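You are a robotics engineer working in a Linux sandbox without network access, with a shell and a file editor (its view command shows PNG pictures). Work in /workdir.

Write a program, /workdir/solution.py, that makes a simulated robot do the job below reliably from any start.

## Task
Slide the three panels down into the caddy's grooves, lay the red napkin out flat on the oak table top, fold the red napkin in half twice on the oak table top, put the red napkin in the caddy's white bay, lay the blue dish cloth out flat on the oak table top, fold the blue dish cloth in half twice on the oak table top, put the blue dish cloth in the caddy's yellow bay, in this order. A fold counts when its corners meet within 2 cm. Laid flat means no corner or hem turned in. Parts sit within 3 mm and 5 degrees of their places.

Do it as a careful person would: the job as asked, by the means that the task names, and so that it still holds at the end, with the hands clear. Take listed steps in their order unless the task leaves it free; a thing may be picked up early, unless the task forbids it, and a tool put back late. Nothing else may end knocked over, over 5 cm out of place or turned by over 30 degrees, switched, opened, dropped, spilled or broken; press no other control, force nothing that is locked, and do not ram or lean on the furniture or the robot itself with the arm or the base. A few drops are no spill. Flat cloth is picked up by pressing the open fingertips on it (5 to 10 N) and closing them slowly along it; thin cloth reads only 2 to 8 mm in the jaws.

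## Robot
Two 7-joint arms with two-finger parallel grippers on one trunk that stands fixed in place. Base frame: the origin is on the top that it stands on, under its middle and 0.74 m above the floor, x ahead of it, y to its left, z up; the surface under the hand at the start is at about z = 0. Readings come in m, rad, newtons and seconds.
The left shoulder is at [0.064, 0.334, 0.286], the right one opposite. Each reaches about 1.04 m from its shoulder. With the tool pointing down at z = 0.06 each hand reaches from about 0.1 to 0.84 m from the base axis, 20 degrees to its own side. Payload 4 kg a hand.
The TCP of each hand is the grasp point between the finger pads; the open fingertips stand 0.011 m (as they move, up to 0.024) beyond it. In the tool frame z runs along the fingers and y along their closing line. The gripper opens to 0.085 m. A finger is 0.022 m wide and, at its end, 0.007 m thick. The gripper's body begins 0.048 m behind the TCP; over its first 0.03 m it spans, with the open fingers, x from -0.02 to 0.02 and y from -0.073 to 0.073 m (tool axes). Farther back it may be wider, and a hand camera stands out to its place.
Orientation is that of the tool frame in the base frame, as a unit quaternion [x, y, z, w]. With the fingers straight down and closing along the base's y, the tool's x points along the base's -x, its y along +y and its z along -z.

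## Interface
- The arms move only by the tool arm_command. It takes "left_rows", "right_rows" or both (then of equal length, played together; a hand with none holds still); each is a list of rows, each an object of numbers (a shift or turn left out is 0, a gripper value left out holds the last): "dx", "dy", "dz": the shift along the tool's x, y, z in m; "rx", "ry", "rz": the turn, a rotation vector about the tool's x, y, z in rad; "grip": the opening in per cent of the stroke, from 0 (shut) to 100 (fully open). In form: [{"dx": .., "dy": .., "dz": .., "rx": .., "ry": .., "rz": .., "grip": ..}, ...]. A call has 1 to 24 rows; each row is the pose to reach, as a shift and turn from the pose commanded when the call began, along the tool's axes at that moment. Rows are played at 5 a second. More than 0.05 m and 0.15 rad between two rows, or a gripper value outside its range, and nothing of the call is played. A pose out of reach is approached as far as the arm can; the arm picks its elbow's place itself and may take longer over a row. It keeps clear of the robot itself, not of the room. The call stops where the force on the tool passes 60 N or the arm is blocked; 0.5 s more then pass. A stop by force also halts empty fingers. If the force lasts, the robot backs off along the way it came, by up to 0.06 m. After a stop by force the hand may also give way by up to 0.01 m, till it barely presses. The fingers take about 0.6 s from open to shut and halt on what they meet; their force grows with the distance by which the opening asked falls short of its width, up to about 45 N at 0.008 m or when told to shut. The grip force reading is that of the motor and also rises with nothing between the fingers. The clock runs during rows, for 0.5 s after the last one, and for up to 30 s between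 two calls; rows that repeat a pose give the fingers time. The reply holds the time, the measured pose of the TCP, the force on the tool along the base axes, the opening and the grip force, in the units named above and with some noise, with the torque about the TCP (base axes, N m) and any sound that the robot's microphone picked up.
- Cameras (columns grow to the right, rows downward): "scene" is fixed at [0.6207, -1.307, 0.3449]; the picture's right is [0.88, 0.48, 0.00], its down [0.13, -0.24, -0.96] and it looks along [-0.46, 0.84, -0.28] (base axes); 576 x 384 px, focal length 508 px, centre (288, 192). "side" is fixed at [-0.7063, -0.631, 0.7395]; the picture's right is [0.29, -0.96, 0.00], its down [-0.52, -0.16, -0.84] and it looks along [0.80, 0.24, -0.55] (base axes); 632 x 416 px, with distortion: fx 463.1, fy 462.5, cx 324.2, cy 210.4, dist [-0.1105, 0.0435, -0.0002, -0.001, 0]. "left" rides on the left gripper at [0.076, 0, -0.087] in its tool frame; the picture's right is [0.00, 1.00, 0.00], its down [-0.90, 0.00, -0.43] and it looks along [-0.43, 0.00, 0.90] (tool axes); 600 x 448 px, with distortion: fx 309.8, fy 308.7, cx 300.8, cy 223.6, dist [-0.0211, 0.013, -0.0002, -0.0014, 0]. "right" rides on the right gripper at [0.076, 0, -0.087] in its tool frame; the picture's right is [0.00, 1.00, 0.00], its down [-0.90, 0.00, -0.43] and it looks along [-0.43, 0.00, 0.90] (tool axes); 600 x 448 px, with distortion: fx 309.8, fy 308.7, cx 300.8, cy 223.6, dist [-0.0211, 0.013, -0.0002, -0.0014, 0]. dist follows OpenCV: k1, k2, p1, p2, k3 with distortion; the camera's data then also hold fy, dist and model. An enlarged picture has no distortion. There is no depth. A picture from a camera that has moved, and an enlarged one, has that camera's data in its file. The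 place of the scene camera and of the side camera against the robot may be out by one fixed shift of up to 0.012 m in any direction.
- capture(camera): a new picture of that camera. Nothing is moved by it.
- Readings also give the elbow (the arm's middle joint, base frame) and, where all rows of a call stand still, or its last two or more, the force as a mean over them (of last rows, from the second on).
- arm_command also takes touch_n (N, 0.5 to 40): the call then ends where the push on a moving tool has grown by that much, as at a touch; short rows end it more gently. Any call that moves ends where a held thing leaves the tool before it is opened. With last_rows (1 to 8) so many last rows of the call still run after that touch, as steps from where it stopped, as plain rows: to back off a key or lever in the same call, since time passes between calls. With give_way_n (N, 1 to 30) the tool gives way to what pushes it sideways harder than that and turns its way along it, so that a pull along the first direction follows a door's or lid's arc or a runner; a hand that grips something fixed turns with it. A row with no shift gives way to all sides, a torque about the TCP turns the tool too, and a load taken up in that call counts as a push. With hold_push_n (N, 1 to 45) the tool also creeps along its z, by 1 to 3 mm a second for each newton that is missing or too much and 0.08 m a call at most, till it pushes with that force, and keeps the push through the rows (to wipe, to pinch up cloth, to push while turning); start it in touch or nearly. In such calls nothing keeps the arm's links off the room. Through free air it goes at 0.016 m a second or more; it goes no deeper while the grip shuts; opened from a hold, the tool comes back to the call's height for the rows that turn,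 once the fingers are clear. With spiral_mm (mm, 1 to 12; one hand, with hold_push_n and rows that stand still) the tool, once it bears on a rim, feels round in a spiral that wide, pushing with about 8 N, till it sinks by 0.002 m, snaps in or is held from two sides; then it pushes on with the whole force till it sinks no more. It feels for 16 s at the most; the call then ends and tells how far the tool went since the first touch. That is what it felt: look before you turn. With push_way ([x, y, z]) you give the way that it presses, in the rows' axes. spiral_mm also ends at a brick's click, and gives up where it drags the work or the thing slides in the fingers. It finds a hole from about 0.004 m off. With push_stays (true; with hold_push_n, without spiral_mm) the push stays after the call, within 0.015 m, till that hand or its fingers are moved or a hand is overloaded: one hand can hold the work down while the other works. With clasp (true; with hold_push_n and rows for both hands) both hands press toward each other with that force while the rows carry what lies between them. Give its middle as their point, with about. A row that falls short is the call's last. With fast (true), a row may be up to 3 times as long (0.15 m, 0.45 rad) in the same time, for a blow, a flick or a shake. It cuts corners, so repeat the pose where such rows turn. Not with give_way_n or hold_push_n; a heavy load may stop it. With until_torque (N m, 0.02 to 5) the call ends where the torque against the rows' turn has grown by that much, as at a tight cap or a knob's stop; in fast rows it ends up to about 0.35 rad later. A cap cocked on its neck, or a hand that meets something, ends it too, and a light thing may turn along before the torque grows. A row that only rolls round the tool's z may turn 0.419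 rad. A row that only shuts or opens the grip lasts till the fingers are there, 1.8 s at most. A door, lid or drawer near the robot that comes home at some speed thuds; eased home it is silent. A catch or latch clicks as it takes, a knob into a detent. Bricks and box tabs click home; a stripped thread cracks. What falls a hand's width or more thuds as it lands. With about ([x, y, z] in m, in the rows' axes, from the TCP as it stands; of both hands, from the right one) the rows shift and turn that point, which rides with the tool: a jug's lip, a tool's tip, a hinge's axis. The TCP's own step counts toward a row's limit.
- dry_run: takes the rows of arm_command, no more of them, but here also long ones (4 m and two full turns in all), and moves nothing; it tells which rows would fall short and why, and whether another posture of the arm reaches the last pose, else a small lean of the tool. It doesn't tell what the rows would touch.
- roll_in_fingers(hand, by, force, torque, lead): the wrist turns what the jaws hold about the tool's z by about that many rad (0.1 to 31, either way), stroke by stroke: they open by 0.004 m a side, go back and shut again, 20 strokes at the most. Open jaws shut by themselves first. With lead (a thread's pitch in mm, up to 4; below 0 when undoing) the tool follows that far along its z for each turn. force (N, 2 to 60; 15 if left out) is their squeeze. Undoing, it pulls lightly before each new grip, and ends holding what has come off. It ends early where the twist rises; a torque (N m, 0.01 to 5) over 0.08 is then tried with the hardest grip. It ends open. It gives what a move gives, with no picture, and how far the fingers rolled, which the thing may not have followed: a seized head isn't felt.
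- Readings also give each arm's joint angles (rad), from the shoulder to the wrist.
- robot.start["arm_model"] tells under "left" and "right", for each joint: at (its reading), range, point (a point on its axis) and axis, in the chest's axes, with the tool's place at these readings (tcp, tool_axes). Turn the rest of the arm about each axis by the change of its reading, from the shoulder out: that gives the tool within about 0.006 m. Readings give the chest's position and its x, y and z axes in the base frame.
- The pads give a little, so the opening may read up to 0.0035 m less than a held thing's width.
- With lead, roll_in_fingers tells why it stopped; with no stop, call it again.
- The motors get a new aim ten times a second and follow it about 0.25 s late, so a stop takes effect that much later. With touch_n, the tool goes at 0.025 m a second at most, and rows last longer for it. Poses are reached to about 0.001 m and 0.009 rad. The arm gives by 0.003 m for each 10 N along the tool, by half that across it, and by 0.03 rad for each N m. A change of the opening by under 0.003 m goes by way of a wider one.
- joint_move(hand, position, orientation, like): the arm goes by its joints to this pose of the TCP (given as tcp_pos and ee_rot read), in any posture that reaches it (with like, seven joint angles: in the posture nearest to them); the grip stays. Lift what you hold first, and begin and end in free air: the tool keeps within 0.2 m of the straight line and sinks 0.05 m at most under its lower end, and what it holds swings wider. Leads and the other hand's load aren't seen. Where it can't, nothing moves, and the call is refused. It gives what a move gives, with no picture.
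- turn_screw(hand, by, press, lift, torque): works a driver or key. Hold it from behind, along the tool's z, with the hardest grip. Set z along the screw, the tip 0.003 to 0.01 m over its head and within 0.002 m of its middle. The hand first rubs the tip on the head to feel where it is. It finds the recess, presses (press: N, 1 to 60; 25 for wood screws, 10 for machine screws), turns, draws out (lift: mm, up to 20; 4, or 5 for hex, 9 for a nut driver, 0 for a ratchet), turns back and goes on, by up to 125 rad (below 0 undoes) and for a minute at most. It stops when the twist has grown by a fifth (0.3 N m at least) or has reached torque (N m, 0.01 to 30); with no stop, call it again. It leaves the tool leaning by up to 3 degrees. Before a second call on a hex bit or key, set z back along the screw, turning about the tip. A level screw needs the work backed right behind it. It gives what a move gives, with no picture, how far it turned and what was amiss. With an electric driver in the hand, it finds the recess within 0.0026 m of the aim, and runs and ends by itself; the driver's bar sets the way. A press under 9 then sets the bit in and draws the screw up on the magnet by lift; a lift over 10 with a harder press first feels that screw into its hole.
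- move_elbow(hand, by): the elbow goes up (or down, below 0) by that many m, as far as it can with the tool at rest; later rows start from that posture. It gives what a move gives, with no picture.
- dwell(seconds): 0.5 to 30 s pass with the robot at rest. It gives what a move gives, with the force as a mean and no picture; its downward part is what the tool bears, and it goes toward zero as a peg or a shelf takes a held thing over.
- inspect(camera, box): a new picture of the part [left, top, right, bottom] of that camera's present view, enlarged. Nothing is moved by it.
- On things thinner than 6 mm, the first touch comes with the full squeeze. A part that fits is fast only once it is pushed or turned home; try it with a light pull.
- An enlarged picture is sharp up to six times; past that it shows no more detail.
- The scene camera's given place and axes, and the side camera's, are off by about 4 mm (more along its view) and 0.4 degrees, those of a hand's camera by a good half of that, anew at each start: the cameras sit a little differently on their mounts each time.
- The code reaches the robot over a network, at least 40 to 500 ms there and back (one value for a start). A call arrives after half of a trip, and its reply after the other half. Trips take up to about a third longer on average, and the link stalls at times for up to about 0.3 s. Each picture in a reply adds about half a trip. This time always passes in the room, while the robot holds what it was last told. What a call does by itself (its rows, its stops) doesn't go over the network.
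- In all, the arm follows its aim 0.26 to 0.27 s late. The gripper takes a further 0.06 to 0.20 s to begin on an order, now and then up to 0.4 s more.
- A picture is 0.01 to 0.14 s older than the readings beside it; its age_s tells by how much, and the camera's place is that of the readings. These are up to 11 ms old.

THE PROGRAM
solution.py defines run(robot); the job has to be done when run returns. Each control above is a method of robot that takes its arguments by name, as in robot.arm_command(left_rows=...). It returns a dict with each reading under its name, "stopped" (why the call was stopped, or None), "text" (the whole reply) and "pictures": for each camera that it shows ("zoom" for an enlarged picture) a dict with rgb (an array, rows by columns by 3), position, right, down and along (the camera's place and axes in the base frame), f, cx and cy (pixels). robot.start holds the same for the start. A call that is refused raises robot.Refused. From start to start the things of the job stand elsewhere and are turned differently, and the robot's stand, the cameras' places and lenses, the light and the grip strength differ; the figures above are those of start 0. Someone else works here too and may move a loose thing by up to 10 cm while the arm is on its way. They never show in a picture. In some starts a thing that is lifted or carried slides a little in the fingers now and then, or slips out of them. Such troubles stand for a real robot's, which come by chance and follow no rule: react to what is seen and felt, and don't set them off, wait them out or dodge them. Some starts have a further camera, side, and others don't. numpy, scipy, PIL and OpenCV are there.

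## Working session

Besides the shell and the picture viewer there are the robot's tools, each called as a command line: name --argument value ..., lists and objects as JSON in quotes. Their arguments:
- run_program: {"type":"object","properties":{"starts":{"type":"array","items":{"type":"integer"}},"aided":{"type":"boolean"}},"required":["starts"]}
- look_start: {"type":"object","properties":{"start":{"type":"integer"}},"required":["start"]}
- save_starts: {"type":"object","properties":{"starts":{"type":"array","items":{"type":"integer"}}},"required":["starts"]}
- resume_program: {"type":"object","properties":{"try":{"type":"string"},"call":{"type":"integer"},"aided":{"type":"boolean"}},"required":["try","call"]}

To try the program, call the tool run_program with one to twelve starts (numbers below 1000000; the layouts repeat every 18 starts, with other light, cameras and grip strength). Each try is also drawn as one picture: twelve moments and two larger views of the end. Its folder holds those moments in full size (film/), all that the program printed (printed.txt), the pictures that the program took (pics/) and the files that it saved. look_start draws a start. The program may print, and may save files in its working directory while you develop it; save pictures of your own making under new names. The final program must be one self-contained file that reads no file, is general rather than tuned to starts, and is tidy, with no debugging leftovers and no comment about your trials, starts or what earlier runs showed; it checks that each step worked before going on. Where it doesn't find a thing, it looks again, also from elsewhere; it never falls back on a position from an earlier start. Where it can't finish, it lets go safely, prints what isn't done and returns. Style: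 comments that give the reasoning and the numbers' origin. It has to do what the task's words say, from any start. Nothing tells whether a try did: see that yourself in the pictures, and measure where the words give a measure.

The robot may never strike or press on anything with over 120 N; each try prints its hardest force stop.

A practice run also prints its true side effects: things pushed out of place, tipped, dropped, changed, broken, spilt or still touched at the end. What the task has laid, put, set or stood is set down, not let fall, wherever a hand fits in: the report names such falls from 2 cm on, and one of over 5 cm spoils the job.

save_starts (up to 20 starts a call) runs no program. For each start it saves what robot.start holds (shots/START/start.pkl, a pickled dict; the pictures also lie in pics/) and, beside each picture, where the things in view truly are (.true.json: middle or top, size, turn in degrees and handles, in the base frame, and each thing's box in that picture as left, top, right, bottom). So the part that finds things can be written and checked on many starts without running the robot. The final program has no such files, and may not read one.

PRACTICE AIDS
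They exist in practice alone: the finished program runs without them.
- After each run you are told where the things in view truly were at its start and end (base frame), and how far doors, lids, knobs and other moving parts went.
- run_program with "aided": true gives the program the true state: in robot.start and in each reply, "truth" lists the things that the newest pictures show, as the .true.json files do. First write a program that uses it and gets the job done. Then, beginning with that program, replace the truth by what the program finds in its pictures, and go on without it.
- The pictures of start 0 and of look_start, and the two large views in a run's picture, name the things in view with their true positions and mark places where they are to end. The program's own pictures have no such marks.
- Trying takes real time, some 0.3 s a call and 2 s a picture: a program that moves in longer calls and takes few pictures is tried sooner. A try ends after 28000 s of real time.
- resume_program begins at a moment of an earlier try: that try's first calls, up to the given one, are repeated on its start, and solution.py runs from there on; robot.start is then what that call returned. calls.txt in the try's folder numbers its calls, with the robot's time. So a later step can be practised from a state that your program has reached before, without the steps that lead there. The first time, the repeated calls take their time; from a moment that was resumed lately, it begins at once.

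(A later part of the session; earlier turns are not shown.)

```bash
cd /workdir; cat src/e_cloth.py
```

```text
# ---------------------------------------------------------------------------------------------
# Cloth
# ---------------------------------------------------------------------------------------------

CLOTH = 0.275                    # a cloth's side, measured in pictures
PINCH = 0.05                     # the opening from which a pinch starts
TABLE = ((0.41, 0.0), (0.37, 0.25), (0.35, -0.8), (0.45, -0.42), (0.15, -0.6), (0.15, 0.0), (0.1, -0.85))      # views of all of it


def turned_in(quad):
    """The corners that do not lie out. Bowed hems leave true corners up to 9 mm short of the fitted ones."""
    return np.flatnonzero((quad.missing > 0.011) | (quad.missing > 0.006) & (quad.blunt > 0.014))


def neat_folds(cloth):
    """0 for a cloth that lies flat, 1 or 2 if it is neatly halved that often, else None."""
    quad = cloth.quad()
    if quad is None:
        return None
    short, long = np.sort(quad.sides).reshape(2, 2)
    if short.min() > CLOTH - 0.01 and quad.bulge < 0.005 and not len(turned_in(quad)):
        return 0
    # Corners 20 mm apart would make the folded cloth 10 mm wider.
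    if short.max() < CLOTH / 2 + 0.012 and short.min() > CLOTH / 2 - 0.015 and quad.bulge < 0.008 and np.abs(quad.missing).max() < 0.015:
        return 1 if long.min() > CLOTH - 0.012 else 2 if long.max() < CLOTH / 2 + 0.018 else None
    return None


class ClothJob:
    """Lays one cloth flat, folds it twice and puts it away."""

    def __init__(self, arms, panels, colour):
        self.arms, self.panels, self.colour = arms, panels, colour
        self.place = WORK            # where the cloth should be
        self.folds = -1              # the folds seen since it last lay flat; -1 till then
        self.let_go_at, self.strokes = [], []
        self.widest, self.stalls, self.lifts, self.was_wide = 0.0, 0, 0, False
        self.dice = np.random.default_rng(0)

    # Looking

    def view(self, xy):
        far = abs(xy[1]) > 0.5
        picture = self.arms.look_down('left' if xy[1] > 0.15 else 'right', xy, 0.5 if far else 0.6, np.pi / 2 if far else np.pi)
        cloth = Cloth(TopView(picture, xy, 0.27), self.colour)
        cloth.name = keep(picture, self.colour + DEV.pop('tag', '')); draw(cloth)  #DEV
        return cloth

    def look(self):
        """The cloth from above: where it should be, else anywhere on the table."""
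        for xy in (self.place, *TABLE):
            cloth = self.view(np.array(xy))
            for _ in range(2):
                if cloth.area and cloth.cut_off:
                    cloth = self.view(cloth.centre)
            if cloth.area and not cloth.cut_off:
                return cloth
            if (cloth.area or xy is TABLE[-1]) and self.unhook():
                raise Trouble('the cloth hung on a finger')
            if cloth.area:
                return cloth
        raise GiveUp('it is not to be seen')

    def hooked(self, hand):
        """Whether the dye shows just beyond the shut fingers at two places further apart than the cloth is wide."""
        for xy in (WORK + 0.24 * SIDE[hand] * Y, WORK - 0.1 * (X + SIDE[hand] * Y)):
            self.arms.travel({hand: Pose(at(xy, 0.36), np.pi, gap=0.0), OTHER[hand]: ASIDE[OTHER[hand]]})
            picture = self.arms.picture(hand, [220, 190, 380, 310])
            if dye_mask(picture['rgb'], picture['oak'], self.colour).mean() < 0.1:
                return False
        return True

    def unhook(self):
        """Now and then the cloth stays caught on a fingertip. The other hand holds it down, and the finger backs out of it."""
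        hand = next(filter(self.hooked, HANDS), None)
        if hand is not None:
            arms, side = self.arms, SIDE[hand] * Y
            pin, caught = fingertips(WORK, 0, np.pi, -0.3 * side, 0.0), fingertips(WORK + 0.1 * side, 0.03, np.pi, 0.6 * side, 0.0)
            arms.move({hand: [Pose(at(WORK - 0.2 * side, 0.38), np.pi), caught]})
            arms.move({OTHER[hand]: [pin.but(shift=-0.1 * side, z=CRUISE), pin.but(rise=0.04)]})
            self.touch_down({OTHER[hand]: pin})
            arms.move({OTHER[hand]: [arms.pose(OTHER[hand])] * 5}, hold_push_n=30, push_stays=True)
            arms.move({hand: caught.but(shift=0.14 * side, rise=0.22, gap=0.03)}, step=0.01, touch_n=35)
            state(arms, 'pulled')  #DEV
            arms.move({hand: arms.pose(hand).toward(caught, 0.7).but(gap=None)})      # slack, so that nothing snaps back
        return hand is not None

    # Taking hold and letting go

    def touch_down(self, poses):
        """From free air down to the table, gently for the last centimetre."""
        self.arms.move({h: p.but(rise=0.011) for h, p in poses.items()}, step=0.02)
        self.arms.move({h: p.but(rise=-0.012) for h, p in poses.items()}, step=0.004, touch_n=3)

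    def shut(self, poses, rise=0.0, **options):
        """Shuts the jaws slowly from the poses' openings, with the fingertips kept at their height."""
        now = self.arms.poses()
        self.arms.move({h: [fingertips(self.arms.tips(h), self.arms.tips(h)[2] + rise, now[h].yaw, now[h].lean, p.gap * f)
                            for f in (1, 1, 0.86, 0.72, 0.58, 0.44, 0.3, 0)] for h, p in poses.items()}, **options)
        state(self.arms, 'pinched')  #DEV
        if any(self.arms.width(hand) < EMPTY for hand in poses):
            raise Trouble('a pinch missed')

    def pinch(self, poses):
        """Presses the open fingertips on the cloth and shuts them along it."""
        self.touch_down(poses)
        self.shut(poses, hold_push_n=7)

    def hover(self, poses, height=0.04):
        """Takes the hands over their poses; a hand without one goes no farther aside than it must."""
        poses = {hand: pose.but(rise=height) for hand, pose in poses.items()}
        aside = {hand: stand_aside(hand, self.arms.pose(hand).yaw) for hand in HANDS}
        near = {hand: pose.but(xy=PARKED[hand].p) for hand, pose in aside.items()}
        self.arms.travel({**(near if clearance({**near, **poses}) > 0.06 else aside), **poses})

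    def let_go(self, hands, gap=0.03):
        now = self.arms.poses()
        self.let_go_at = [now[hand].p[:2] for hand in hands]
        self.arms.move({h: [now[h].but(gap=gap * f, rise=0.002 * k) for k, f in enumerate((0.4, 0.7, 1, 1))]
                        + [now[h].but(z=max(now[h].p[2], CRUISE), gap=gap)] for h in hands})

    def free_hands(self):
        """After trouble: a cloth that still hangs from a hand is laid on the work place."""
        keeps = [hand for hand in self.arms.holding() if self.arms.pose(hand).p[2] > 0.07][:1]
        opens = [hand for hand in HANDS if hand not in keeps and self.arms.width(hand) < 0.02]
        if opens:
            self.let_go(opens)
        for hand in keeps:
            self.trail(hand)
        self.arms.park()

    # Laying flat

    def trail(self, hand):
        """Draws the cloth that hangs from one hand across the work place, which shakes out the heap."""
        yaw, side = np.clip(self.arms.pose(hand).yaw, 0.4 * np.pi, 1.55 * np.pi), SIDE[hand] * Y
        self.hover({hand: Pose(at(WORK + 0.2 * side, 0.4), yaw)}, 0.0)
        self.arms.move({hand: Pose(at(WORK - 0.18 * side, 0.032), yaw)}, step=0.035)
        self.let_go([hand], PINCH)

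    def pinch_at(self, hand, xy, closing):
        """The pinch at xy, on the table or a bay's floor, if the hand reaches it clear of caddy, panels and stand."""
        around = [self.panels.caddy, self.panels.stand] + self.panels.known()
        ground = min(self.panels.caddy.height(xy), FLOOR)
        for lean in np.outer((0, 0.25, 0.45), unit(xy - BASE[hand])):
            for yaw in sorted(yaws_for(hand, xy, closing, lean), key=lambda yaw: abs(yaw - np.pi)):
                pose = fingertips(xy, ground, yaw, lean, PINCH)
                body = pose.p + gripper_points(PINCH + 0.01) @ pose.R.T
                heights = np.max([thing.height(body[:, :2]) for thing in around if thing], 0)
                if abs(unit(lean) @ closing) < 0.3 and not (heights > np.maximum(body[:, 2], ground)).any():
                    return pose
        return None

    def drag_out(self, cloth):
        """Takes the cloth by a corner, or else anywhere, and trails it over the work place.

        The tip that hung lowest, and so lies farthest from where the cloth was let go, is a true corner."""
        # With both fingers on the cloth, a pinch takes the top layer alone; that undoes a fold.
        inset = 0.021 + 0.013 * (bool(self.let_go_at) and self.dice.random() < 0.5)
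        spots = [(tip.quality + (12 * min(norm(tip.p - p) for p in self.let_go_at) + 0.3 * self.dice.random() if self.let_go_at else
                                 8 * cloth.view.sample(cloth.depth, tip.p + 0.06 * tip.inward) + 0.1 * self.dice.random()),
                  tip.p + inset * tip.inward, tip.inward) for tip in cloth.tips()]
        spots += [(cloth.view.sample(cloth.depth, xy) - 1, xy, direction(self.dice.uniform(0, np.pi)))
                  for xy in self.dice.choice(cloth.points, 200)]
        hands = sorted(HANDS, key=lambda hand: norm(cloth.centre - BASE[hand]))
        grips = ((hand, self.pinch_at(hand, xy, closing)) for _, xy, closing in sorted(spots, key=lambda spot: -spot[0]) for hand in hands)
        hand, grip = next((pair for pair in grips if pair[1]), (None, None))
        if grip is None:
            raise GiveUp('it lies out of reach')
        draw(cloth, [(grip.p[:2], perp(direction(grip.yaw)), PINCH)], 'drag')  #DEV
        self.hover({hand: grip})
        self.pinch({hand: grip})
        self.place = WORK
        if self.panels.caddy.height(grip.p[:2]) and self.arms.move({hand: grip.but(z=0.12, gap=None)}, touch_n=6):
            self.let_go([hand])
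            raise Trouble('the cloth is caught in the caddy')
        way = [grip.but(z=0.13, gap=None)]
        if grip.p[1] < self.panels.caddy.xy[1] - BEAM:      # round the caddy's far end, so that it neither snags nor can fall in
            lane = max(0.52, self.panels.caddy.xy[0] + 0.34)
            yaw = np.clip(grip.yaw, 0.4 * np.pi, 1.55 * np.pi)
            way += [Pose([lane - 0.09, -0.76, 0.28], yaw), Pose([lane, -0.6, 0.33], yaw), Pose([lane, -0.35, 0.38], yaw)]
        self.arms.move({hand: way})
        self.trail(hand)

    def corner_pairs(self, cloth):
        """Pairs of tips, best first: a hem's length apart, with all the cloth to one side of them."""
        tips, pairs = cloth.tips(), []
        # What the fingers just held is often still bunched; what hung free has opened. Chance gets out of ruts.
        scores = [0.5 * tip.quality - 0.15 * any(norm(tip.p - p) < 0.06 for p in self.let_go_at)
                  + min(0.03 * self.lifts, 0.2) * self.dice.random() for tip in tips]
        for (a, first), (b, second) in combinations(zip(tips, scores), 2):
            length = norm(a.p - b.p) / CLOTH
            aside = (cloth.points - a.p) @ perp(unit(a.p - b.p))
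            astride = min((aside > 0.01).mean(), (aside < -0.01).mean())
            if 0.5 < length < 1.3:
                pairs.append((min(length, 0.95) - 4 * max(0, length - 1.04) - 2.5 * astride + first + second, a, b))
        return [pair[1:] for pair in sorted(pairs, key=lambda pair: -pair[0])]

    @staticmethod
    def lifting_rows(grips, body, flip):
        """Up from two pinches to where the cloth hangs free, turning the line between the hands to y.

        `body` is the side, +x or -x, to which the cloth would then lie from the hands."""
        middle, half = (grips['left'].p + grips['right'].p)[:2] / 2, (grips['left'].p - grips['right'].p)[:2] / 2
        turn = wrap(np.pi / 2 - heading(half))
        start, count = WORK + (-body if flip else body) * 0.18 * X, int(max(9 + 4 * flip, abs(turn) / 0.1 + 4))
        ways, twist = {}, 0.0
        for hand, grip in grips.items():
            ranges = np.array([yaw_range(hand, Pose(at(WORK + (x, 0.12 * SIDE[hand]), 0), 0)) for x in (-0.18, 0.18)])
            wanted = grip.yaw + turn + flip * body * SIDE[hand] * np.pi / 2      # the corners must point to the new side
            yaw = np.clip(wanted, ranges[:, 0].max(), ranges[:, 1].min())
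            ways[hand], twist = [], twist + abs(yaw - wanted)
            for i in range(1, count + 1):
                done = max(0, (i - 3) / (count - 3))
                xy = middle + (start - middle) * i / count + SIDE[hand] * 0.96 * turned(half, turn * done)
                ways[hand].append(Pose(at(xy, TIP + 0.32 * min(1, i / 8)), grip.yaw + (yaw - grip.yaw) * done))
        return ways, abs(turn), twist

    def plan_lift(self, cloth, a, b, flip):
        """The cheapest way to take two tips in two hands, as (grips, rows), or None."""
        plans = []
        for left, right in ((a, b), (b, a)):
            body = -np.sign((cloth.centre - left.p) @ perp(left.p - right.p))
            choices = [[fingertips(tip.p + 0.021 * tip.inward, 0, yaw, gap=PINCH) for yaw in yaws_for(hand, tip.p + 0.021 * tip.inward, tip.inward)]
                       for hand, tip in zip(HANDS, (left, right))]
            for pair in product(*choices):
                grips = dict(zip(HANDS, pair))
                ways, turn, twist = self.lifting_rows(grips, body, flip)
                if turn < 2.1 and all(reachable(h, pose, 0.1) for h in HANDS for pose in ways[h][2::3]):
                    stages = [grips, {h: grips[h].but(z=CRUISE) for h in HANDS}] + [{h: ways[h][i] for h in HANDS} for i in (3, 6, -1)]
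                    room = min(map(clearance, stages))
                    plans += [(0.5 * turn + 2 * twist + 20 * max(0, 0.05 - room), grips, ways)] * int(room > 0.015)
        return min(plans, key=lambda plan: plan[0])[1:] if plans else None

    def spread(self, cloth, flip):
        """Lifts the cloth by two corners, draws the hem taut and lays it down trailing, with `flip` on its other face."""
        arms, self.lifts = self.arms, self.lifts + 1
        plan = next(filter(None, (self.plan_lift(cloth, a, b, flip) for a, b in self.corner_pairs(cloth)[:4])), None)
        if plan is None:
            return self.drag_out(cloth)
        grips, ways = plan
        draw(cloth, [(g.p[:2], perp(direction(g.yaw)), PINCH) for g in grips.values()], 'flip' * flip)  #DEV
        self.hover(grips)
        self.pinch(grips)
        self.place, start = WORK, ways['left'][-1].p[0]
        arms.move(ways, step=0.048)
        if not arms.move({h: ways[h][-1].but(xy=(start, WORK[1] + SIDE[h] * 0.17)) for h in HANDS}, step=0.004, touch_n=2):
            raise Trouble('a corner has slipped')
        now, way = arms.poses(), np.sign(WORK[0] - start)
        half = (now['left'].p[1] - now['right'].p[1]) / 2 - 0.003
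        path = ((-0.18, 0.285), (0.075, 0.025), (0.105, 0.02), (0.115, 0.007))      # 45 degrees down, so it rolls out without slack
        arms.move({h: [fingertips(WORK + (way * x, SIDE[h] * half), z, now[h].yaw) for x, z in path] for h in HANDS}, step=0.03)
        self.let_go(HANDS)

    def iron(self, corner, inward, missing, stroke):
        """One finger pins the cloth on its diagonal while the other opens toward the corner.

        To 'plough', it starts behind a flap that lies on top and skims 2 mm high, which turns the flap
        out. To 'draw', it starts on the cloth next to the tip and pulls the last bend straight."""
        if stroke != 'draw':
            reach = 2 * missing + 0.026
            last = min(reach - 0.006, 0.083)
            steps = [(gap, 0.002) for gap in np.linspace(0.012, last, int(last / 0.006) - 1)] + [(last, 0.0)]
        else:
            reach = min(missing + 0.052, 0.09)
            first = reach - missing - 0.012
            steps = [(gap, 0.0005) for gap in np.linspace(first, min(first + missing, 0.083), int(missing / 0.004) + 2)]
        pin, plans = corner + (reach + 0.0035) * inward, []      # a fingertip's middle is 3.5 mm from its pad
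        for hand in HANDS:
            for yaw in yaws_for(hand, pin, inward):
                way = [fingertips(pin - (gap / 2 + 0.0035) * inward, (gap / 2 + 0.007) * high / (gap + 0.007), yaw,
                                  high / (gap + 0.007) * inward, gap) for gap, high in steps]
                now = self.arms.pose(hand)
                if all(reachable(hand, pose) for pose in way):
                    plans.append((abs(yaw - now.yaw) + 10 * norm(now.p[:2] - pin) - 10 * SIDE[hand] * (pin - WORK)[1], hand, way))
        if not plans:
            raise Trouble('the corner is out of reach')
        _, hand, way = min(plans, key=lambda plan: plan[0])
        self.hover({hand: way[0]})
        self.touch_down({hand: way[0]})
        rise = self.arms.pose(hand).p[2] - way[0].p[2]
        self.arms.move({hand: [pose.but(rise=rise) for pose in way[:1] + way + way[-1:] * 2]}, hold_push_n=5)
        self.arms.move({hand: [self.arms.pose(hand).but(rise=rise) for rise in (0.01, 0.055)]}, step=0.03)

    @staticmethod
    def faults(quad, stroke):
        """Where that stroke is due: for each place the hem's true position, the way in, and how much is missing."""
        if stroke != 'hems':
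            return [(quad.corners[i], quad.inward[i], quad.missing[i]) for i in turned_in(quad)]
        # The outline doesn't tell which of two opposite hems is turned in, and a stroke at the wrong one does no harm.
        faults = []
        for i, share in product(range(4), (0.5, 0.07, 0.93)):
            short = CLOTH - (1 - share) * quad.sides[i - 1] - share * quad.sides[(i + 1) % 4]
            inward = perp(unit(quad.edges[i]))
            faults += [(quad.corners[i] + share * quad.edges[i] - short * inward, inward, short)] * int(short > 0.016)
        return faults

    def flatten(self, cloth):
        """One step toward flat. The corners that were held end tucked under; flipped, they curl up and can be ironed out."""
        quad, strokes, self.strokes = cloth.quad(), self.strokes, []
        wide = quad is not None and cloth.area > 0.8 * CLOTH ** 2 and quad.sides.min() > 0.225 and quad.missing.max() < 0.05
        for k, stroke in enumerate(strokes if wide else []):
            if self.faults(quad, stroke):
                DEV['tag'] = stroke  #DEV
                for fault in self.faults(quad, stroke):
                    self.iron(*fault, stroke)
                self.strokes = strokes[k + 1:]
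                return
        self.stalls = 0 if wide or cloth.area > self.widest + 0.004 else self.stalls + 1
        self.widest = cloth.area if wide or self.stalls == 2 else max(self.widest, cloth.area)
        if norm(cloth.centre - WORK) > 0.2 or self.stalls == 2:
            DEV['tag'] = 'drag'  #DEV
            self.drag_out(cloth)
            self.widest = 0.0
        else:
            flip = bool(wide and (cloth.area > 0.88 * CLOTH ** 2 or self.was_wide))
            DEV['tag'] = 'flip' if flip else 'spread'  #DEV
            self.spread(cloth, flip)
            self.strokes = ['hems', 'plough', 'draw', 'plough', 'draw'] * flip
        self.was_wide = wide

    # Folding

    @staticmethod
    def plan_fold(quad, line, insets, splay, way):
        """Both hands on the fold line, that far in from its two ends, and their path: (merit, grips, lifts, lays) or None.

        Close together, the hands must splay, that is lean apart."""
        line, breadth, length = quad.axis(line)
        top, offsets = length / 2 + 0.025, {1: breadth / 2 - insets[0], -1: breadth / 2 - insets[1]}
        plans = []
        for end in (1, -1):      # the end that the left hand takes
            out = {h: end * SIDE[h] * line for h in HANDS}
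            arm = {h: offsets[end * SIDE[h]] * out[h] for h in HANDS}
            for yaws in product(*(yaws_for(h, quad.centre + arm[h], perp(line), splay * out[h]) for h in HANDS)):
                yaw = dict(zip(HANDS, yaws))

                def hands(centre, z, turn=0.0, lean=UPRIGHT, gap=None):
                    return {h: fingertips(centre + turned(arm[h], turn), z, yaw[h] + turn, splay * turned(out[h], turn) + lean, gap) for h in HANDS}
                grips, start = hands(quad.centre, 0, gap=PINCH), WORK - 0.13 * way
                turn = wrap(heading(way) - heading(perp(line)), np.pi)
                lifts = [hands(quad.centre + f * (start - quad.centre), top, f * turn) for f in np.linspace(0, 1, 7)]
                lays = [hands(start + x * way, z, turn, lean * way) for x, z, lean in ((0.01, top - 0.03, 0), (0.14, 0.019, 0.5), (0.17, 0.013, 0.5))]
                stages = [grips] + lifts[::3] + lays
                room = min(map(clearance, stages))
                if room > 0.012 and all(reachable(h, stage[h]) for stage in stages for h in HANDS):
                    margin = min(ease(h, stage[h]) for stage in stages for h in HANDS)
                    plans.append((min(room, 0.04) + min(margin, 0.06) - 0.015 * abs(turn), grips, lifts, lays))
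        return max(plans, key=lambda plan: plan[0], default=None)

    def pinch_both_layers(self, grips, first):
        """A pinch takes the top layer alone, except at the first fold, where the two are one.

        So the hand there goes first and raises a tent. The other shuts round the tent's ridge without pressing."""
        arms, second = self.arms, OTHER[first]
        out = unit((grips[first].p - grips[second].p)[:2])
        foot = grips[second].p + finger_length(PINCH) * grips[second].R[:, 2]
        around = fingertips(foot, 0, grips[second].yaw, grips[second].lean - self.alpha * out, 0.06)
        self.hover({first: grips[first], second: around})
        arms.move({first: grips[first].but(rise=0.011), second: around.but(rise=0.014)}, step=0.02)
        self.pinch({first: grips[first]})
        span = norm((arms.tips(first) - foot)[:2])
        arms.move({first: [fingertips(foot[:2] + np.sqrt(span ** 2 - z ** 2) * out, z, grips[first].yaw, grips[first].lean)
                           for z in (0.017, 0.034, 0.05)]}, step=0.01)
        if self.touch:
            self.touch_down({second: around.but(rise=0.003)})
            say('touched %.4f' % arms.tips(second)[2], np.round(arms.force(second), 1))  #DEV
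            self.shut({second: around}, 0.0015)
        else:
            arms.move({second: around.but(rise=0.0022 + 0.011 * np.sin(norm(around.lean)))}, step=0.01)
            self.shut({second: around})

    def fold(self, cloth):
        """Lifts the cloth by its fold line, so that the halves hang even, and lays it down trailing.

        The first fold comes to lie on the left and the second on the far side, so the hands work side by side after it."""
        arms, quad, way = self.arms, cloth.quad(), X if self.folds else Y
        plans = [self.plan_fold(quad, Y, (0.018, 0.042), 0.26, way)] if self.folds else \
            [self.plan_fold(quad, line, (0.022, 0.022), 0.0, way) for line in (X, Y)]
        plan = max(filter(None, plans), key=lambda plan: plan[0], default=None)
        if plan is None:
            self.folds = -1
            return self.spread(cloth, False)
        _, grips, lifts, lays = plan
        draw(cloth, [(g.p[:2], perp(direction(g.yaw)), PINCH) for g in grips.values()])  #DEV
        if self.folds:
            self.pinch_both_layers(grips, 'left')
        else:
            self.hover(grips)
            self.pinch(grips)
        arms.move({h: [stage[h] for stage in lifts] for h in HANDS}, step=0.03)
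        state(arms, 'lifted'); peek(arms, (arms.tips('left') + arms.tips('right')) / 2 - [0, 0, 0.06], 0.17, 'zhang')  #DEV
        arms.move({h: [stage[h] for stage in lays] for h in HANDS}, step=0.02)
        # Opened a little, the rear finger tips the pinched ridge forward on its way out.
        arms.move({h: [pose.but(gap=0.013), pose.but(gap=0.021), pose.but(shift=0.035 * way, rise=0.03),
                       pose.but(shift=0.035 * way, z=CRUISE, lean=lifts[-1][h].lean)] for h, pose in lays[-1].items()}, step=0.02)
        self.let_go_at = [WORK + 0.07 * (Y + self.folds * X)]

    # Putting away

    def take_folded(self, cloth):
        """Leaves all four layers clamped in the right hand, at the middle of the second fold.

        No finger gets under cloth that lies flat, so the left hand first raises that fold by the end where all layers meet."""
        arms, quad = self.arms, cloth.quad()
        i = np.argmax(quad.edges @ Y)
        along, side = unit(quad.edges[i]), -perp(unit(quad.edges[i]))
        spots = {'left': quad.corners[i] + quad.edges[i] - 0.016 * along - 0.019 * side,
                 'right': quad.corners[i] + quad.edges[i] / 2 - 0.004 * along - 0.002 * side}
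        choices = [[fingertips(spots[h], 0, yaw, 0.33 * SIDE[h] * along, gap) for yaw in yaws_for(h, spots[h], side, 0.33 * SIDE[h] * along)]
                   for h, gap in zip(HANDS, (PINCH, 0.06))]
        grips = max((dict(zip(HANDS, pair)) for pair in product(*choices)), key=clearance, default=None)
        if grips is None or clearance(grips) < 0.012:
            self.folds = -1
            raise Trouble('the folded cloth lies out of reach')
        draw(cloth, [(spots[h], side, grips[h].gap) for h in HANDS])  #DEV
        self.hover(grips, 0.05)
        self.pinch({'left': grips['left']})
        arms.move({'left': arms.pose('left').but(rise=0.04, shift=0.006 * side)}, step=0.01)
        arms.move({'right': grips['right'].but(rise=0.009)}, step=0.01)
        self.shut({'right': grips['right']})
        arms.move({'right': arms.pose('right').but(rise=0.025)}, step=0.01)
        left = arms.pose('left')
        arms.move({'left': [left.but(gap=0.015), left.but(gap=0.025), left.but(shift=0.05 * along, rise=0.03),
                            left.but(shift=0.16 * along, z=CRUISE)]}, step=0.02)
        arms.move({'right': arms.pose('right').but(z=0.22, lean=UPRIGHT)}, step=0.025)

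    def put_away(self, cloth):
        """Carries the folded cloth to its bay and lays it in, trailing."""
        arms = self.arms

        def bay_pose(x, z):
            """Across the caddy and away from the arm's base, with the wrist tipped that way."""
            caddy = self.panels.caddy
            way = -perp(direction(wrap(caddy.yaw, np.pi)))
            return fingertips(caddy.bay(self.colour) + x * way, FLOOR + z, np.pi + wrap(caddy.yaw, np.pi), 0.42 * way)

        self.take_folded(cloth)
        peek(arms, arms.pose('right').p - [0, 0, 0.07], 0.13, 'zcarry')  #DEV
        arms.travel({'right': bay_pose(-0.06, 0.2), 'left': PARKED['left']})
        arms.move({'right': [bay_pose(-0.06, 0.2)] * 2})
        picture = arms.picture('right')
        show(picture, 'zhover', True); say('hover', self.panels.caddy.edge_points(picture, 4)[3])  #DEV
        if self.panels.caddy.edge_points(picture, 4)[3] < 0.3:
            self.panels.look_at_caddy()
            arms.travel({'right': bay_pose(-0.06, 0.2)})
        self.place = self.panels.caddy.bay(self.colour)
        # The hem hangs 117 mm below the fingertips and lands first; the hand then comes down at 45 degrees.
        arms.move({'right': [bay_pose(-0.068, 0.142), bay_pose(-0.068, 0.12), bay_pose(0.035, 0.02), bay_pose(0.05, 0.014)]}, step=0.015)
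        state(arms, 'in bay')  #DEV
        arms.move({'right': [bay_pose(0.05, 0.014).but(gap=gap) for gap in (0.015, 0.028, 0.028)] + [bay_pose(0.072, 0.04), bay_pose(0.072, 0.15)]}, step=0.02)

    def is_put_away(self):
        """True if all the dye lies inside the bay, in a patch of the folded cloth's size."""
        caddy, bay = self.panels.caddy, self.panels.caddy.bay(self.colour)
        picture = self.arms.look_down('right', bay, 0.5, np.pi / 2)
        view = TopView(picture, bay, 0.2, FLOOR + 0.005)
        dye = opened(view.redrawn(dye_mask(picture['rgb'], picture['oak'], self.colour)), 2)
        cv2.imwrite(keep(picture, self.colour + 'bay'), view.rgb[:, :, ::-1])  #DEV
        peek(self.arms, at(bay, FLOOR), 0.13, 'zbay', 'right')  #DEV
        if dye.sum() * view.scale ** 2 < 0.008:
            return False
        points = view.place(np.argwhere(dye)[:, ::-1]) - bay
        extent = max(np.abs(points @ caddy.along).max(), np.abs(points @ perp(caddy.along)).max())
        sides = cv2.minAreaRect(points.astype(np.float32))[1]
        say('BAY extent %.0f sides %.0f %.0f' % (1e3 * extent, 1e3 * sides[0], 1e3 * sides[1]), 'middle', f3(points.mean(0)))  #DEV
        return True

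    def advance(self):
        """Looks, and takes the step that is due. Each fold counts only if the one before was seen to be neat."""
        if self.place is not WORK and self.is_put_away():
            return True
        cloth = self.look()
        folds = self.neat_folds(cloth)
        self.folds = folds if folds is not None and folds <= self.folds + 1 else -1
        report(cloth, self); dev_guard()  #DEV
        if 'fold' in cloth.name: peek(self.arms, at(cloth.centre - 0.05 * Y, 0), 0.13 if cloth.area < 0.03 else 0.19, 'zlow')  #DEV
        if self.folds < 0:
            self.flatten(cloth)
        elif self.folds < 2:
            DEV['tag'] = 'fold%d' % (self.folds + 1)  #DEV
            self.fold(cloth)
        else:
            self.put_away(cloth)
        return False

    def neat_folds(self, cloth):
        return neat_folds(cloth)

    def run(self):
        upset = False
        for _ in range(80):
            try:
                if upset:
                    self.free_hands()
                upset = False
                if self.advance():
                    return
            except Trouble as trouble:
                say('TROUBLE', trouble); state(self.arms); dev_guard(trouble)  #DEV
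                upset = True
        raise GiveUp('it has not come to lie in its bay, neatly folded')
```

```bash
cd /workdir; cat src/b_see.py; cat dev/exp16.py; cat dev/exp17.py
```

```text
# ---------------------------------------------------------------------------------------------
# Pictures
# ---------------------------------------------------------------------------------------------

def project(picture, points):
    """Base-frame points to pixels, with (0, 0) at the middle of the first pixel."""
    rays = np.asarray(points, float) - picture['position']
    depth = np.maximum(rays @ picture['along'], 1e-3)
    x, y = rays @ picture['right'] / depth, rays @ picture['down'] / depth
    if picture.get('dist') is not None:
        k1, k2, p1, p2, k3 = picture['dist']
        r2 = np.minimum(x * x + y * y, 3.0)
        gain = 1 + r2 * (k1 + r2 * (k2 + r2 * k3))
        x, y = x * gain + 2 * p1 * x * y + p2 * (r2 + 2 * x * x), y * gain + p1 * (r2 + 2 * y * y) + 2 * p2 * x * y
    return np.stack([picture['cx'] + picture['f'] * x, picture['cy'] + picture.get('fy', picture['f']) * y], -1) - 0.5


def disc(radius):
    return cv2.getStructuringElement(cv2.MORPH_ELLIPSE, (2 * radius + 1, 2 * radius + 1))


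def opened(mask, radius):
    return cv2.morphologyEx(mask.astype(np.uint8), cv2.MORPH_OPEN, disc(radius))


class TopView:
    """A picture redrawn as a true-to-scale map of a level plane: up is +x, left is +y."""

    def __init__(self, picture, centre, half, z=0.002, scale=0.001):
        self.centre, self.scale, self.size = np.array(centre[:2], float), scale, int(2 * half / scale)
        rows, columns = np.mgrid[:self.size, :self.size]
        xy = self.place(np.stack([columns, rows], -1))
        uv = project(picture, np.dstack([xy, np.full(rows.shape, z)])).astype(np.float32)
        height, width = picture['rgb'].shape[:2]
        self.seen = (uv[..., 0] > 1) & (uv[..., 0] < width - 2) & (uv[..., 1] > 1) & (uv[..., 1] < height - 2)
        self.uv, self.rgb = uv, cv2.remap(picture['rgb'], uv, None, cv2.INTER_LINEAR)

    def redrawn(self, mask):
        return cv2.remap(mask.astype(np.uint8), self.uv, None, cv2.INTER_NEAREST)

    def place(self, pixel):
        return self.centre - (np.asarray(pixel, float)[..., ::-1] - (self.size - 1) / 2) * self.scale

    def pixel(self, place):
        return ((self.centre - np.asarray(place)[..., :2]) / self.scale + (self.size - 1) / 2)[..., ::-1]

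    def sample(self, image, place):
        uv = np.clip(np.round(self.pixel(place)).astype(int), 0, self.size - 1)
        return image[uv[..., 1], uv[..., 0]]


def tints(rgb, oak=(0, 0, 1)):
    """log(R/G), log(G/B) and brightness. Taken against the oak's, they are free of light and colour cast."""
    smooth = cv2.GaussianBlur(rgb.astype(np.float32), (0, 0), 0.8) + 4
    return (np.log(smooth[..., 0] / smooth[..., 1]) - oak[0], np.log(smooth[..., 1] / smooth[..., 2]) - oak[1],
            smooth.mean(2) / oak[2])


def oak_tints(rgb, seen=True):
    rg, gb, light = tints(rgb)
    oak = seen & (gb > 0.36) & (gb < 1.0) & (rg > 0.12) & (rg < 0.75)
    return [np.median(v[oak]) for v in (rg, gb, light)] if oak.sum() > 200 else [0.43, 0.6, 110]


def dye_mask(rgb, oak, colour):
    rg, gb, _ = tints(rgb, oak)
    return ((rg - gb > 0.45) & (rg > 0.15)) if colour == 'red' else ((gb < -0.65) & (rg < -0.4))


class Tip:
    """A point of a cloth's outline. Quality, 0 to 1, tells how much it looks like a true corner."""

    def __init__(self, p, inward, quality):
        self.p, self.inward, self.quality = p, inward, quality


class Quad:
    """Four straight lines fitted to an outline, and how the outline departs from them."""

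    def __init__(self, outline):
        box = cv2.boxPoints(cv2.minAreaRect((outline * 1000).astype(np.float32))).astype(float) / 1000
        box = box[np.argsort([heading(p - box.mean(0)) for p in box])]
        normals, offsets, self.bulge = [], [], 0.0
        for a, b in zip(box, np.roll(box, -1, 0)):
            u, length = unit(b - a), norm(b - a)
            along, depth = (outline - a) @ u, (outline - a) @ perp(u)
            side = (np.abs(along / length - 0.5) < 0.35) & (depth < 0.4 * min(norm(box[1] - box[0]), norm(box[2] - box[1])))
            if side.sum() < 10:
                raise ValueError('not four-sided')
            along, depth = along[side], depth[side]
            weight = np.ones(len(along))
            for _ in range(8):      # reweighting lets a turned-in corner drop out of the fit
                slope, level = np.polyfit(along, depth, 1, w=weight)
                error = depth - level - slope * along
                weight = 1 / (1 + (error / 0.003) ** 2)
            self.bulge = max(self.bulge, np.abs(error[np.abs(along / length - 0.5) < 0.22]).max(initial=0))
            normals.append(perp(unit(u + slope * perp(u))))
            offsets.append(normals[-1] @ (a + level * perp(u)))
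        self.corners = np.array([np.linalg.solve([normals[i - 1], normals[i]], [offsets[i - 1], offsets[i]]) for i in range(4)])
        self.inward = np.array([unit(normals[i - 1] + normals[i]) for i in range(4)])
        self.skew = max(abs(normals[i - 1] @ normals[i]) for i in range(4))
        # How far the cloth stops short of each corner, measured along the diagonal.
        depths = [(outline - c) @ d for c, d in zip(self.corners, self.inward)]
        self.missing = np.array([depth.min() for depth in depths])
        # The width of each corner's last 3 mm: 6 mm and some blur for a right angle, far more for a turned-in one.
        self.blunt = np.array([np.ptp(outline[depth < depth.min() + 0.003] @ perp(d)) for depth, d in zip(depths, self.inward)])
        self.edges = np.roll(self.corners, -1, 0) - self.corners
        self.sides = np.linalg.norm(self.edges, axis=1)
        self.centre = self.corners.mean(0)

    def axis(self, way):
        """The quad's axis nearest to `way`, with its extent along and across that axis."""
        axes = [(self.edges[i] - self.edges[i + 2]) / 2 for i in range(2)]
        along, across = sorted(axes, key=lambda a: -abs(unit(a) @ way))
        return unit(along) * np.sign(along @ way), norm(along), norm(across)


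class Cloth:
    """The red or the blue cloth, with its white stripes, as it lies in a top view. Area 0: not seen."""

    def __init__(self, view, colour):
        self.view, self.area = view, 0.0
        oak = oak_tints(view.rgb, view.seen)
        _, gb, light = tints(view.rgb, oak)
        dyed = opened(dye_mask(view.rgb, oak, colour) & view.seen, 1)
        # White counts only within a stripe's width (18 mm) of the dye.
        near = cv2.dilate(opened(dyed, 2), disc(round(0.018 / view.scale))) > 0
        white = near & view.seen & (gb < -0.22) & (light > 0.45)
        both = cv2.morphologyEx((dyed | white).astype(np.uint8), cv2.MORPH_CLOSE, disc(1))
        both = cv2.morphologyEx(both, cv2.MORPH_OPEN, np.ones((2, 2), np.uint8), anchor=(0, 0)) | dyed
        contours = cv2.findContours(both, cv2.RETR_EXTERNAL, cv2.CHAIN_APPROX_NONE)[0]
        contour = max(contours, key=cv2.contourArea, default=None)
        if contour is None or cv2.contourArea(contour) * view.scale ** 2 < 0.002:
            return
        self.mask = cv2.drawContours(np.zeros_like(both), [contour], -1, 1, -1)
        self.white = white & (dyed == 0) & (self.mask > 0)
        self.area = self.mask.sum() * view.scale ** 2
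        self.depth = cv2.distanceTransform(self.mask, cv2.DIST_L2, 5) * view.scale
        self.cut_off = bool((np.pad(cv2.dilate(self.mask, disc(2)), 1, 'edge') > 0)[~np.pad(view.seen, 1)].any())
        self.points = view.place(np.argwhere(self.mask[::4, ::4])[:, ::-1] * 4)
        self.centre = self.points.mean(0)
        ring = view.place(np.vstack([contour[:, 0], contour[:1, 0]]))
        run = np.r_[0, np.cumsum(np.linalg.norm(np.diff(ring, axis=0), axis=1))]
        self.outline = np.stack([np.interp(np.arange(0, run[-1], 0.001), run, ring[:, k]) for k in range(2)], 1)
        if self.bends(8).sum() < 0:
            self.outline = self.outline[::-1]      # counter-clockwise, a point each millimetre

    def bends(self, reach):
        """The outline's turning angle at each point, between chords of `reach` millimetres."""
        a, b = self.outline - np.roll(self.outline, reach, 0), np.roll(self.outline, -reach, 0) - self.outline
        return np.arctan2(a[:, 0] * b[:, 1] - a[:, 1] * b[:, 0], (a * b).sum(1))

    def creases(self):
        """0 to 1 for each pixel: the shading that a flap's edge, a pleat or a bunch leaves on the dye."""
        shade = np.log(cv2.GaussianBlur(self.view.rgb.max(2).astype(np.float32), (0, 0), 1.5) + 8)
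        slope = np.hypot(cv2.Sobel(shade, cv2.CV_32F, 1, 0), cv2.Sobel(shade, cv2.CV_32F, 0, 1)) / 8
        plain = (self.depth > 0.005) & (cv2.dilate(self.white.astype(np.uint8), disc(5)) == 0)
        return np.clip((slope - 0.006) / 0.01, 0, 1) * plain

    def stripe_normals(self):
        """For each of the points a complex number that lies across the stripe there, and is 0 away from stripes."""
        stripes = cv2.GaussianBlur(self.white.astype(np.float32), (0, 0), 3)
        slope = cv2.Sobel(stripes, cv2.CV_32F, 0, 1) + 1j * cv2.Sobel(stripes, cv2.CV_32F, 1, 0)
        return self.view.sample(slope * (self.depth > 0.008), self.points)

    def stripes(self):
        """The way the stripes run."""
        return perp(direction(np.angle((self.stripe_normals() ** 2).sum()) / 2))

    def tips(self):
        """The outline's points. A true corner is a smooth right angle with the stripes along one side."""
        middle, wide = self.bends(22), self.bends(45)
        creases = self.view.sample(self.creases(), self.points)
        slope = self.stripe_normals()
        count, taken, tips = len(wide), [], []
        for i in np.argsort(-(middle + wide)):
            if middle[i] + wide[i] < 1.2 or any(abs(wrap(i - j, count)) < 45 for j in taken):
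                continue
            p = self.outline[i]
            inward = unit(unit(self.outline[(i + 40) % count] - p) + unit(self.outline[i - 40] - p))
            distance = np.linalg.norm(self.points - p, axis=1)
            close = slope[distance < 0.11]
            # Fourth powers make both sides of a right angle alike: 1 if the stripes run along one of them.
            aligned = -np.real((close ** 4).sum() * np.exp(-4j * heading(inward))) / ((np.abs(close) ** 4).sum() + 1e-6)
            quality = np.exp(-((wide[i] - 1.5) / 0.6) ** 2 - creases[distance < 0.07].mean() / 0.15)
            taken.append(i)
            tips.append(Tip(p, inward, quality * (0.7 + 0.3 * aligned)))
        return tips

    def quad(self):
        """The fitted quad, or None if the cloth is nothing like a rectangle."""
        try:
            quad = Quad(self.outline)
        except (ValueError, np.linalg.LinAlgError):
            return None
        return quad if quad.skew < 0.35 and quad.bulge < 0.03 else None

class Job(ClothJob):
    tries = 0
    def neat_folds(self, cloth):
        q = cloth.quad()
        if q is None: return None
        if self.folds >= 1 and cloth.area < 0.0225 and q.sides.max() < 0.162 and q.sides.min() > 0.118: return 2
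        if self.folds >= 0 and 0.034 < cloth.area < 0.043 and q.sides.max() > 0.26 and np.sort(q.sides)[1] < 0.155: return 1
        if neat_folds(cloth) == 0: return 0
        if cloth.area > 0.068 and q.missing.max() < 0.025 and q.sides.min() > 0.26 and q.bulge < 0.008:
            self.tries += 1
            if self.tries > 14: return 0
def run(robot):
    DEV['limit'] = 2700
    a = Arms(robot); panels = PanelJob(a); k = start_id(robot)
    panels.run(); say('PANELS DONE')
    for i, colour in enumerate(('red', 'blue')):
        job = Job(a, panels, colour); v = (k + i + k // 4) % 4; job.alpha, job.touch = 0.25 * (v % 2), v // 2; say('VARIANT', job.alpha, job.touch)
        try: job.run()
        except GiveUp as g: print(colour, g)
    a.park()

PIN = {'A': (0.05, 0.021), 'B': (0.04, 0.017), 'C': (0.04, 0.0245), 'D': (0.035, 0.029)}
class Job(ClothJob):
    def plan_lift(self, cloth, a, b, flip):
        plans = []
        for left, right in ((a, b), (b, a)):
            body = -np.sign((cloth.centre - left.p) @ perp(left.p - right.p))
            choices = [[fingertips(tip.p + PIN[self.kind[hand]][1] * tip.inward, 0, yaw, gap=PIN[self.kind[hand]][0]) for yaw in yaws_for(hand, tip.p + 0.021 * tip.inward, tip.inward)]
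                       for hand, tip in zip(HANDS, (left, right))]
            for pair in product(*choices):
                grips = dict(zip(HANDS, pair))
                ways, turn, twist = self.lifting_rows(grips, body, flip)
                if turn < 2.1 and all(reachable(h, pose, 0.1) for h in HANDS for pose in ways[h][2::3]):
                    stages = [grips, {h: grips[h].but(z=CRUISE) for h in HANDS}] + [{h: ways[h][i] for h in HANDS} for i in (3, 6, -1)]
                    room = min(map(clearance, stages))
                    plans += [(0.5 * turn + 2 * twist + 20 * max(0, 0.05 - room), grips, ways, {'left': left, 'right': right})] * int(room > 0.015)
        if not plans: return None
        best = min(plans, key=lambda plan: plan[0]); self.tips_now = best[3]; self.corner_pinch = True
        return best[1:3]
    def spread(self, cloth, flip):
        k = self.rng.choice(list(PIN)); self.kind = {h: k for h in HANDS}; self.corner_pinch = False
        ClothJob.spread(self, cloth, flip)
    def snap(self, h, name):
        show(self.arms.picture(h, [245, 210, 355, 320]), 'y%s_%.0f' % (name, 1e4 * self.arms.width(h)))
    def pinch(self, poses):
        a = self.arms
        if not self.corner_pinch: return ClothJob.pinch(self, poses)
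        self.corner_pinch = False
        try: ClothJob.pinch(self, poses)
        finally: say('PINCH', self.kind['left'], ' '.join('%.1f' % (1e3 * a.width(h)) for h in HANDS), 'force', [a.reading[h + '_grip_force'] for h in HANDS])
        for h in HANDS:
            if a.width(h) > 0.004 or self.rng.random() < 0.15: self.snap(h, self.kind[h])
        for attempt in range(2):
            thick = [h for h in HANDS if a.width(h) > 0.004]
            if not thick: break
            fix = self.rng.choice(['rise', 'again', 'leanin', 'leanout', 'twist']); before = [a.width(h) for h in thick]
            now = a.poses(); T = {h: a.tips(h) for h in thick}
            def P(h, gap, rise=0.0, lean=0.0, twist=0.0, out=0.0):
                d = self.tips_now[h].inward
                return fingertips(T[h][:2] - out * d, T[h][2] + rise + abs(lean) * (gap / 2 + 0.007), now[h].yaw + twist, now[h].lean + lean * d, gap)
            if fix == 'rise': a.move({h: [P(h, 0.014, 0.001), P(h, 0.014, 0.003), P(h, 0.014, 0.005), P(h, 0.0, 0.005)] for h in thick})
            if fix == 'again': a.move({h: [P(h, 0.016, 0.001), P(h, 0.024, 0.003), P(h, 0.024, 0.003, out=-0.003), P(h, 0.024, 0.0, out=-0.004), P(h, 0.014, 0.0, out=-0.004), P(h, 0.0, 0.0, out=-0.004)] for h in thick})
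            if fix in ('leanin', 'leanout'):
                l = 0.3 if fix == 'leanin' else -0.3
                a.move({h: [P(h, 0.014, 0.001, l / 3), P(h, 0.014, 0.001, l), P(h, 0.0, 0.001, l), P(h, 0.0, 0.003).but(gap=None)] for h in thick})
            if fix == 'twist': a.move({h: [P(h, 0.014, 0.001, 0, 0.1), P(h, 0.014, 0.001, 0, 0.45), P(h, 0.0, 0.001, 0, 0.45), P(h, 0.0, 0.002).but(gap=None)] for h in thick})
            for h, w in zip(thick, before):
                say('FIX', self.kind[h], fix, attempt, '%.1f %.1f' % (1e3 * w, 1e3 * a.width(h))); self.snap(h, fix)
            if any(a.width(h) < EMPTY for h in HANDS): raise Trouble('a pinch missed')
        say('GRIP', ' '.join('%.1f' % (1e3 * a.width(h)) for h in HANDS))
    def advance(self):
        cloth = self.look(); self.folds = 0 if neat_folds(cloth) == 0 else -1
        report(cloth, self); dev_guard()
        self.strokes = [s for s in self.strokes[:2] if s != 'draw']
        self.flatten(cloth)
        return False
def run(robot):
    DEV['limit'] = 2300
    a = Arms(robot); panels = PanelJob(a); k = start_id(robot)
    panels.find_caddy(); say('PANELS DONE')
    job = Job(a, panels, 'red'); job.rng = np.random.default_rng(k); job.corner_pinch = False
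    try: job.run()
    except GiveUp as g: print(g)
    job.free_hands()
```

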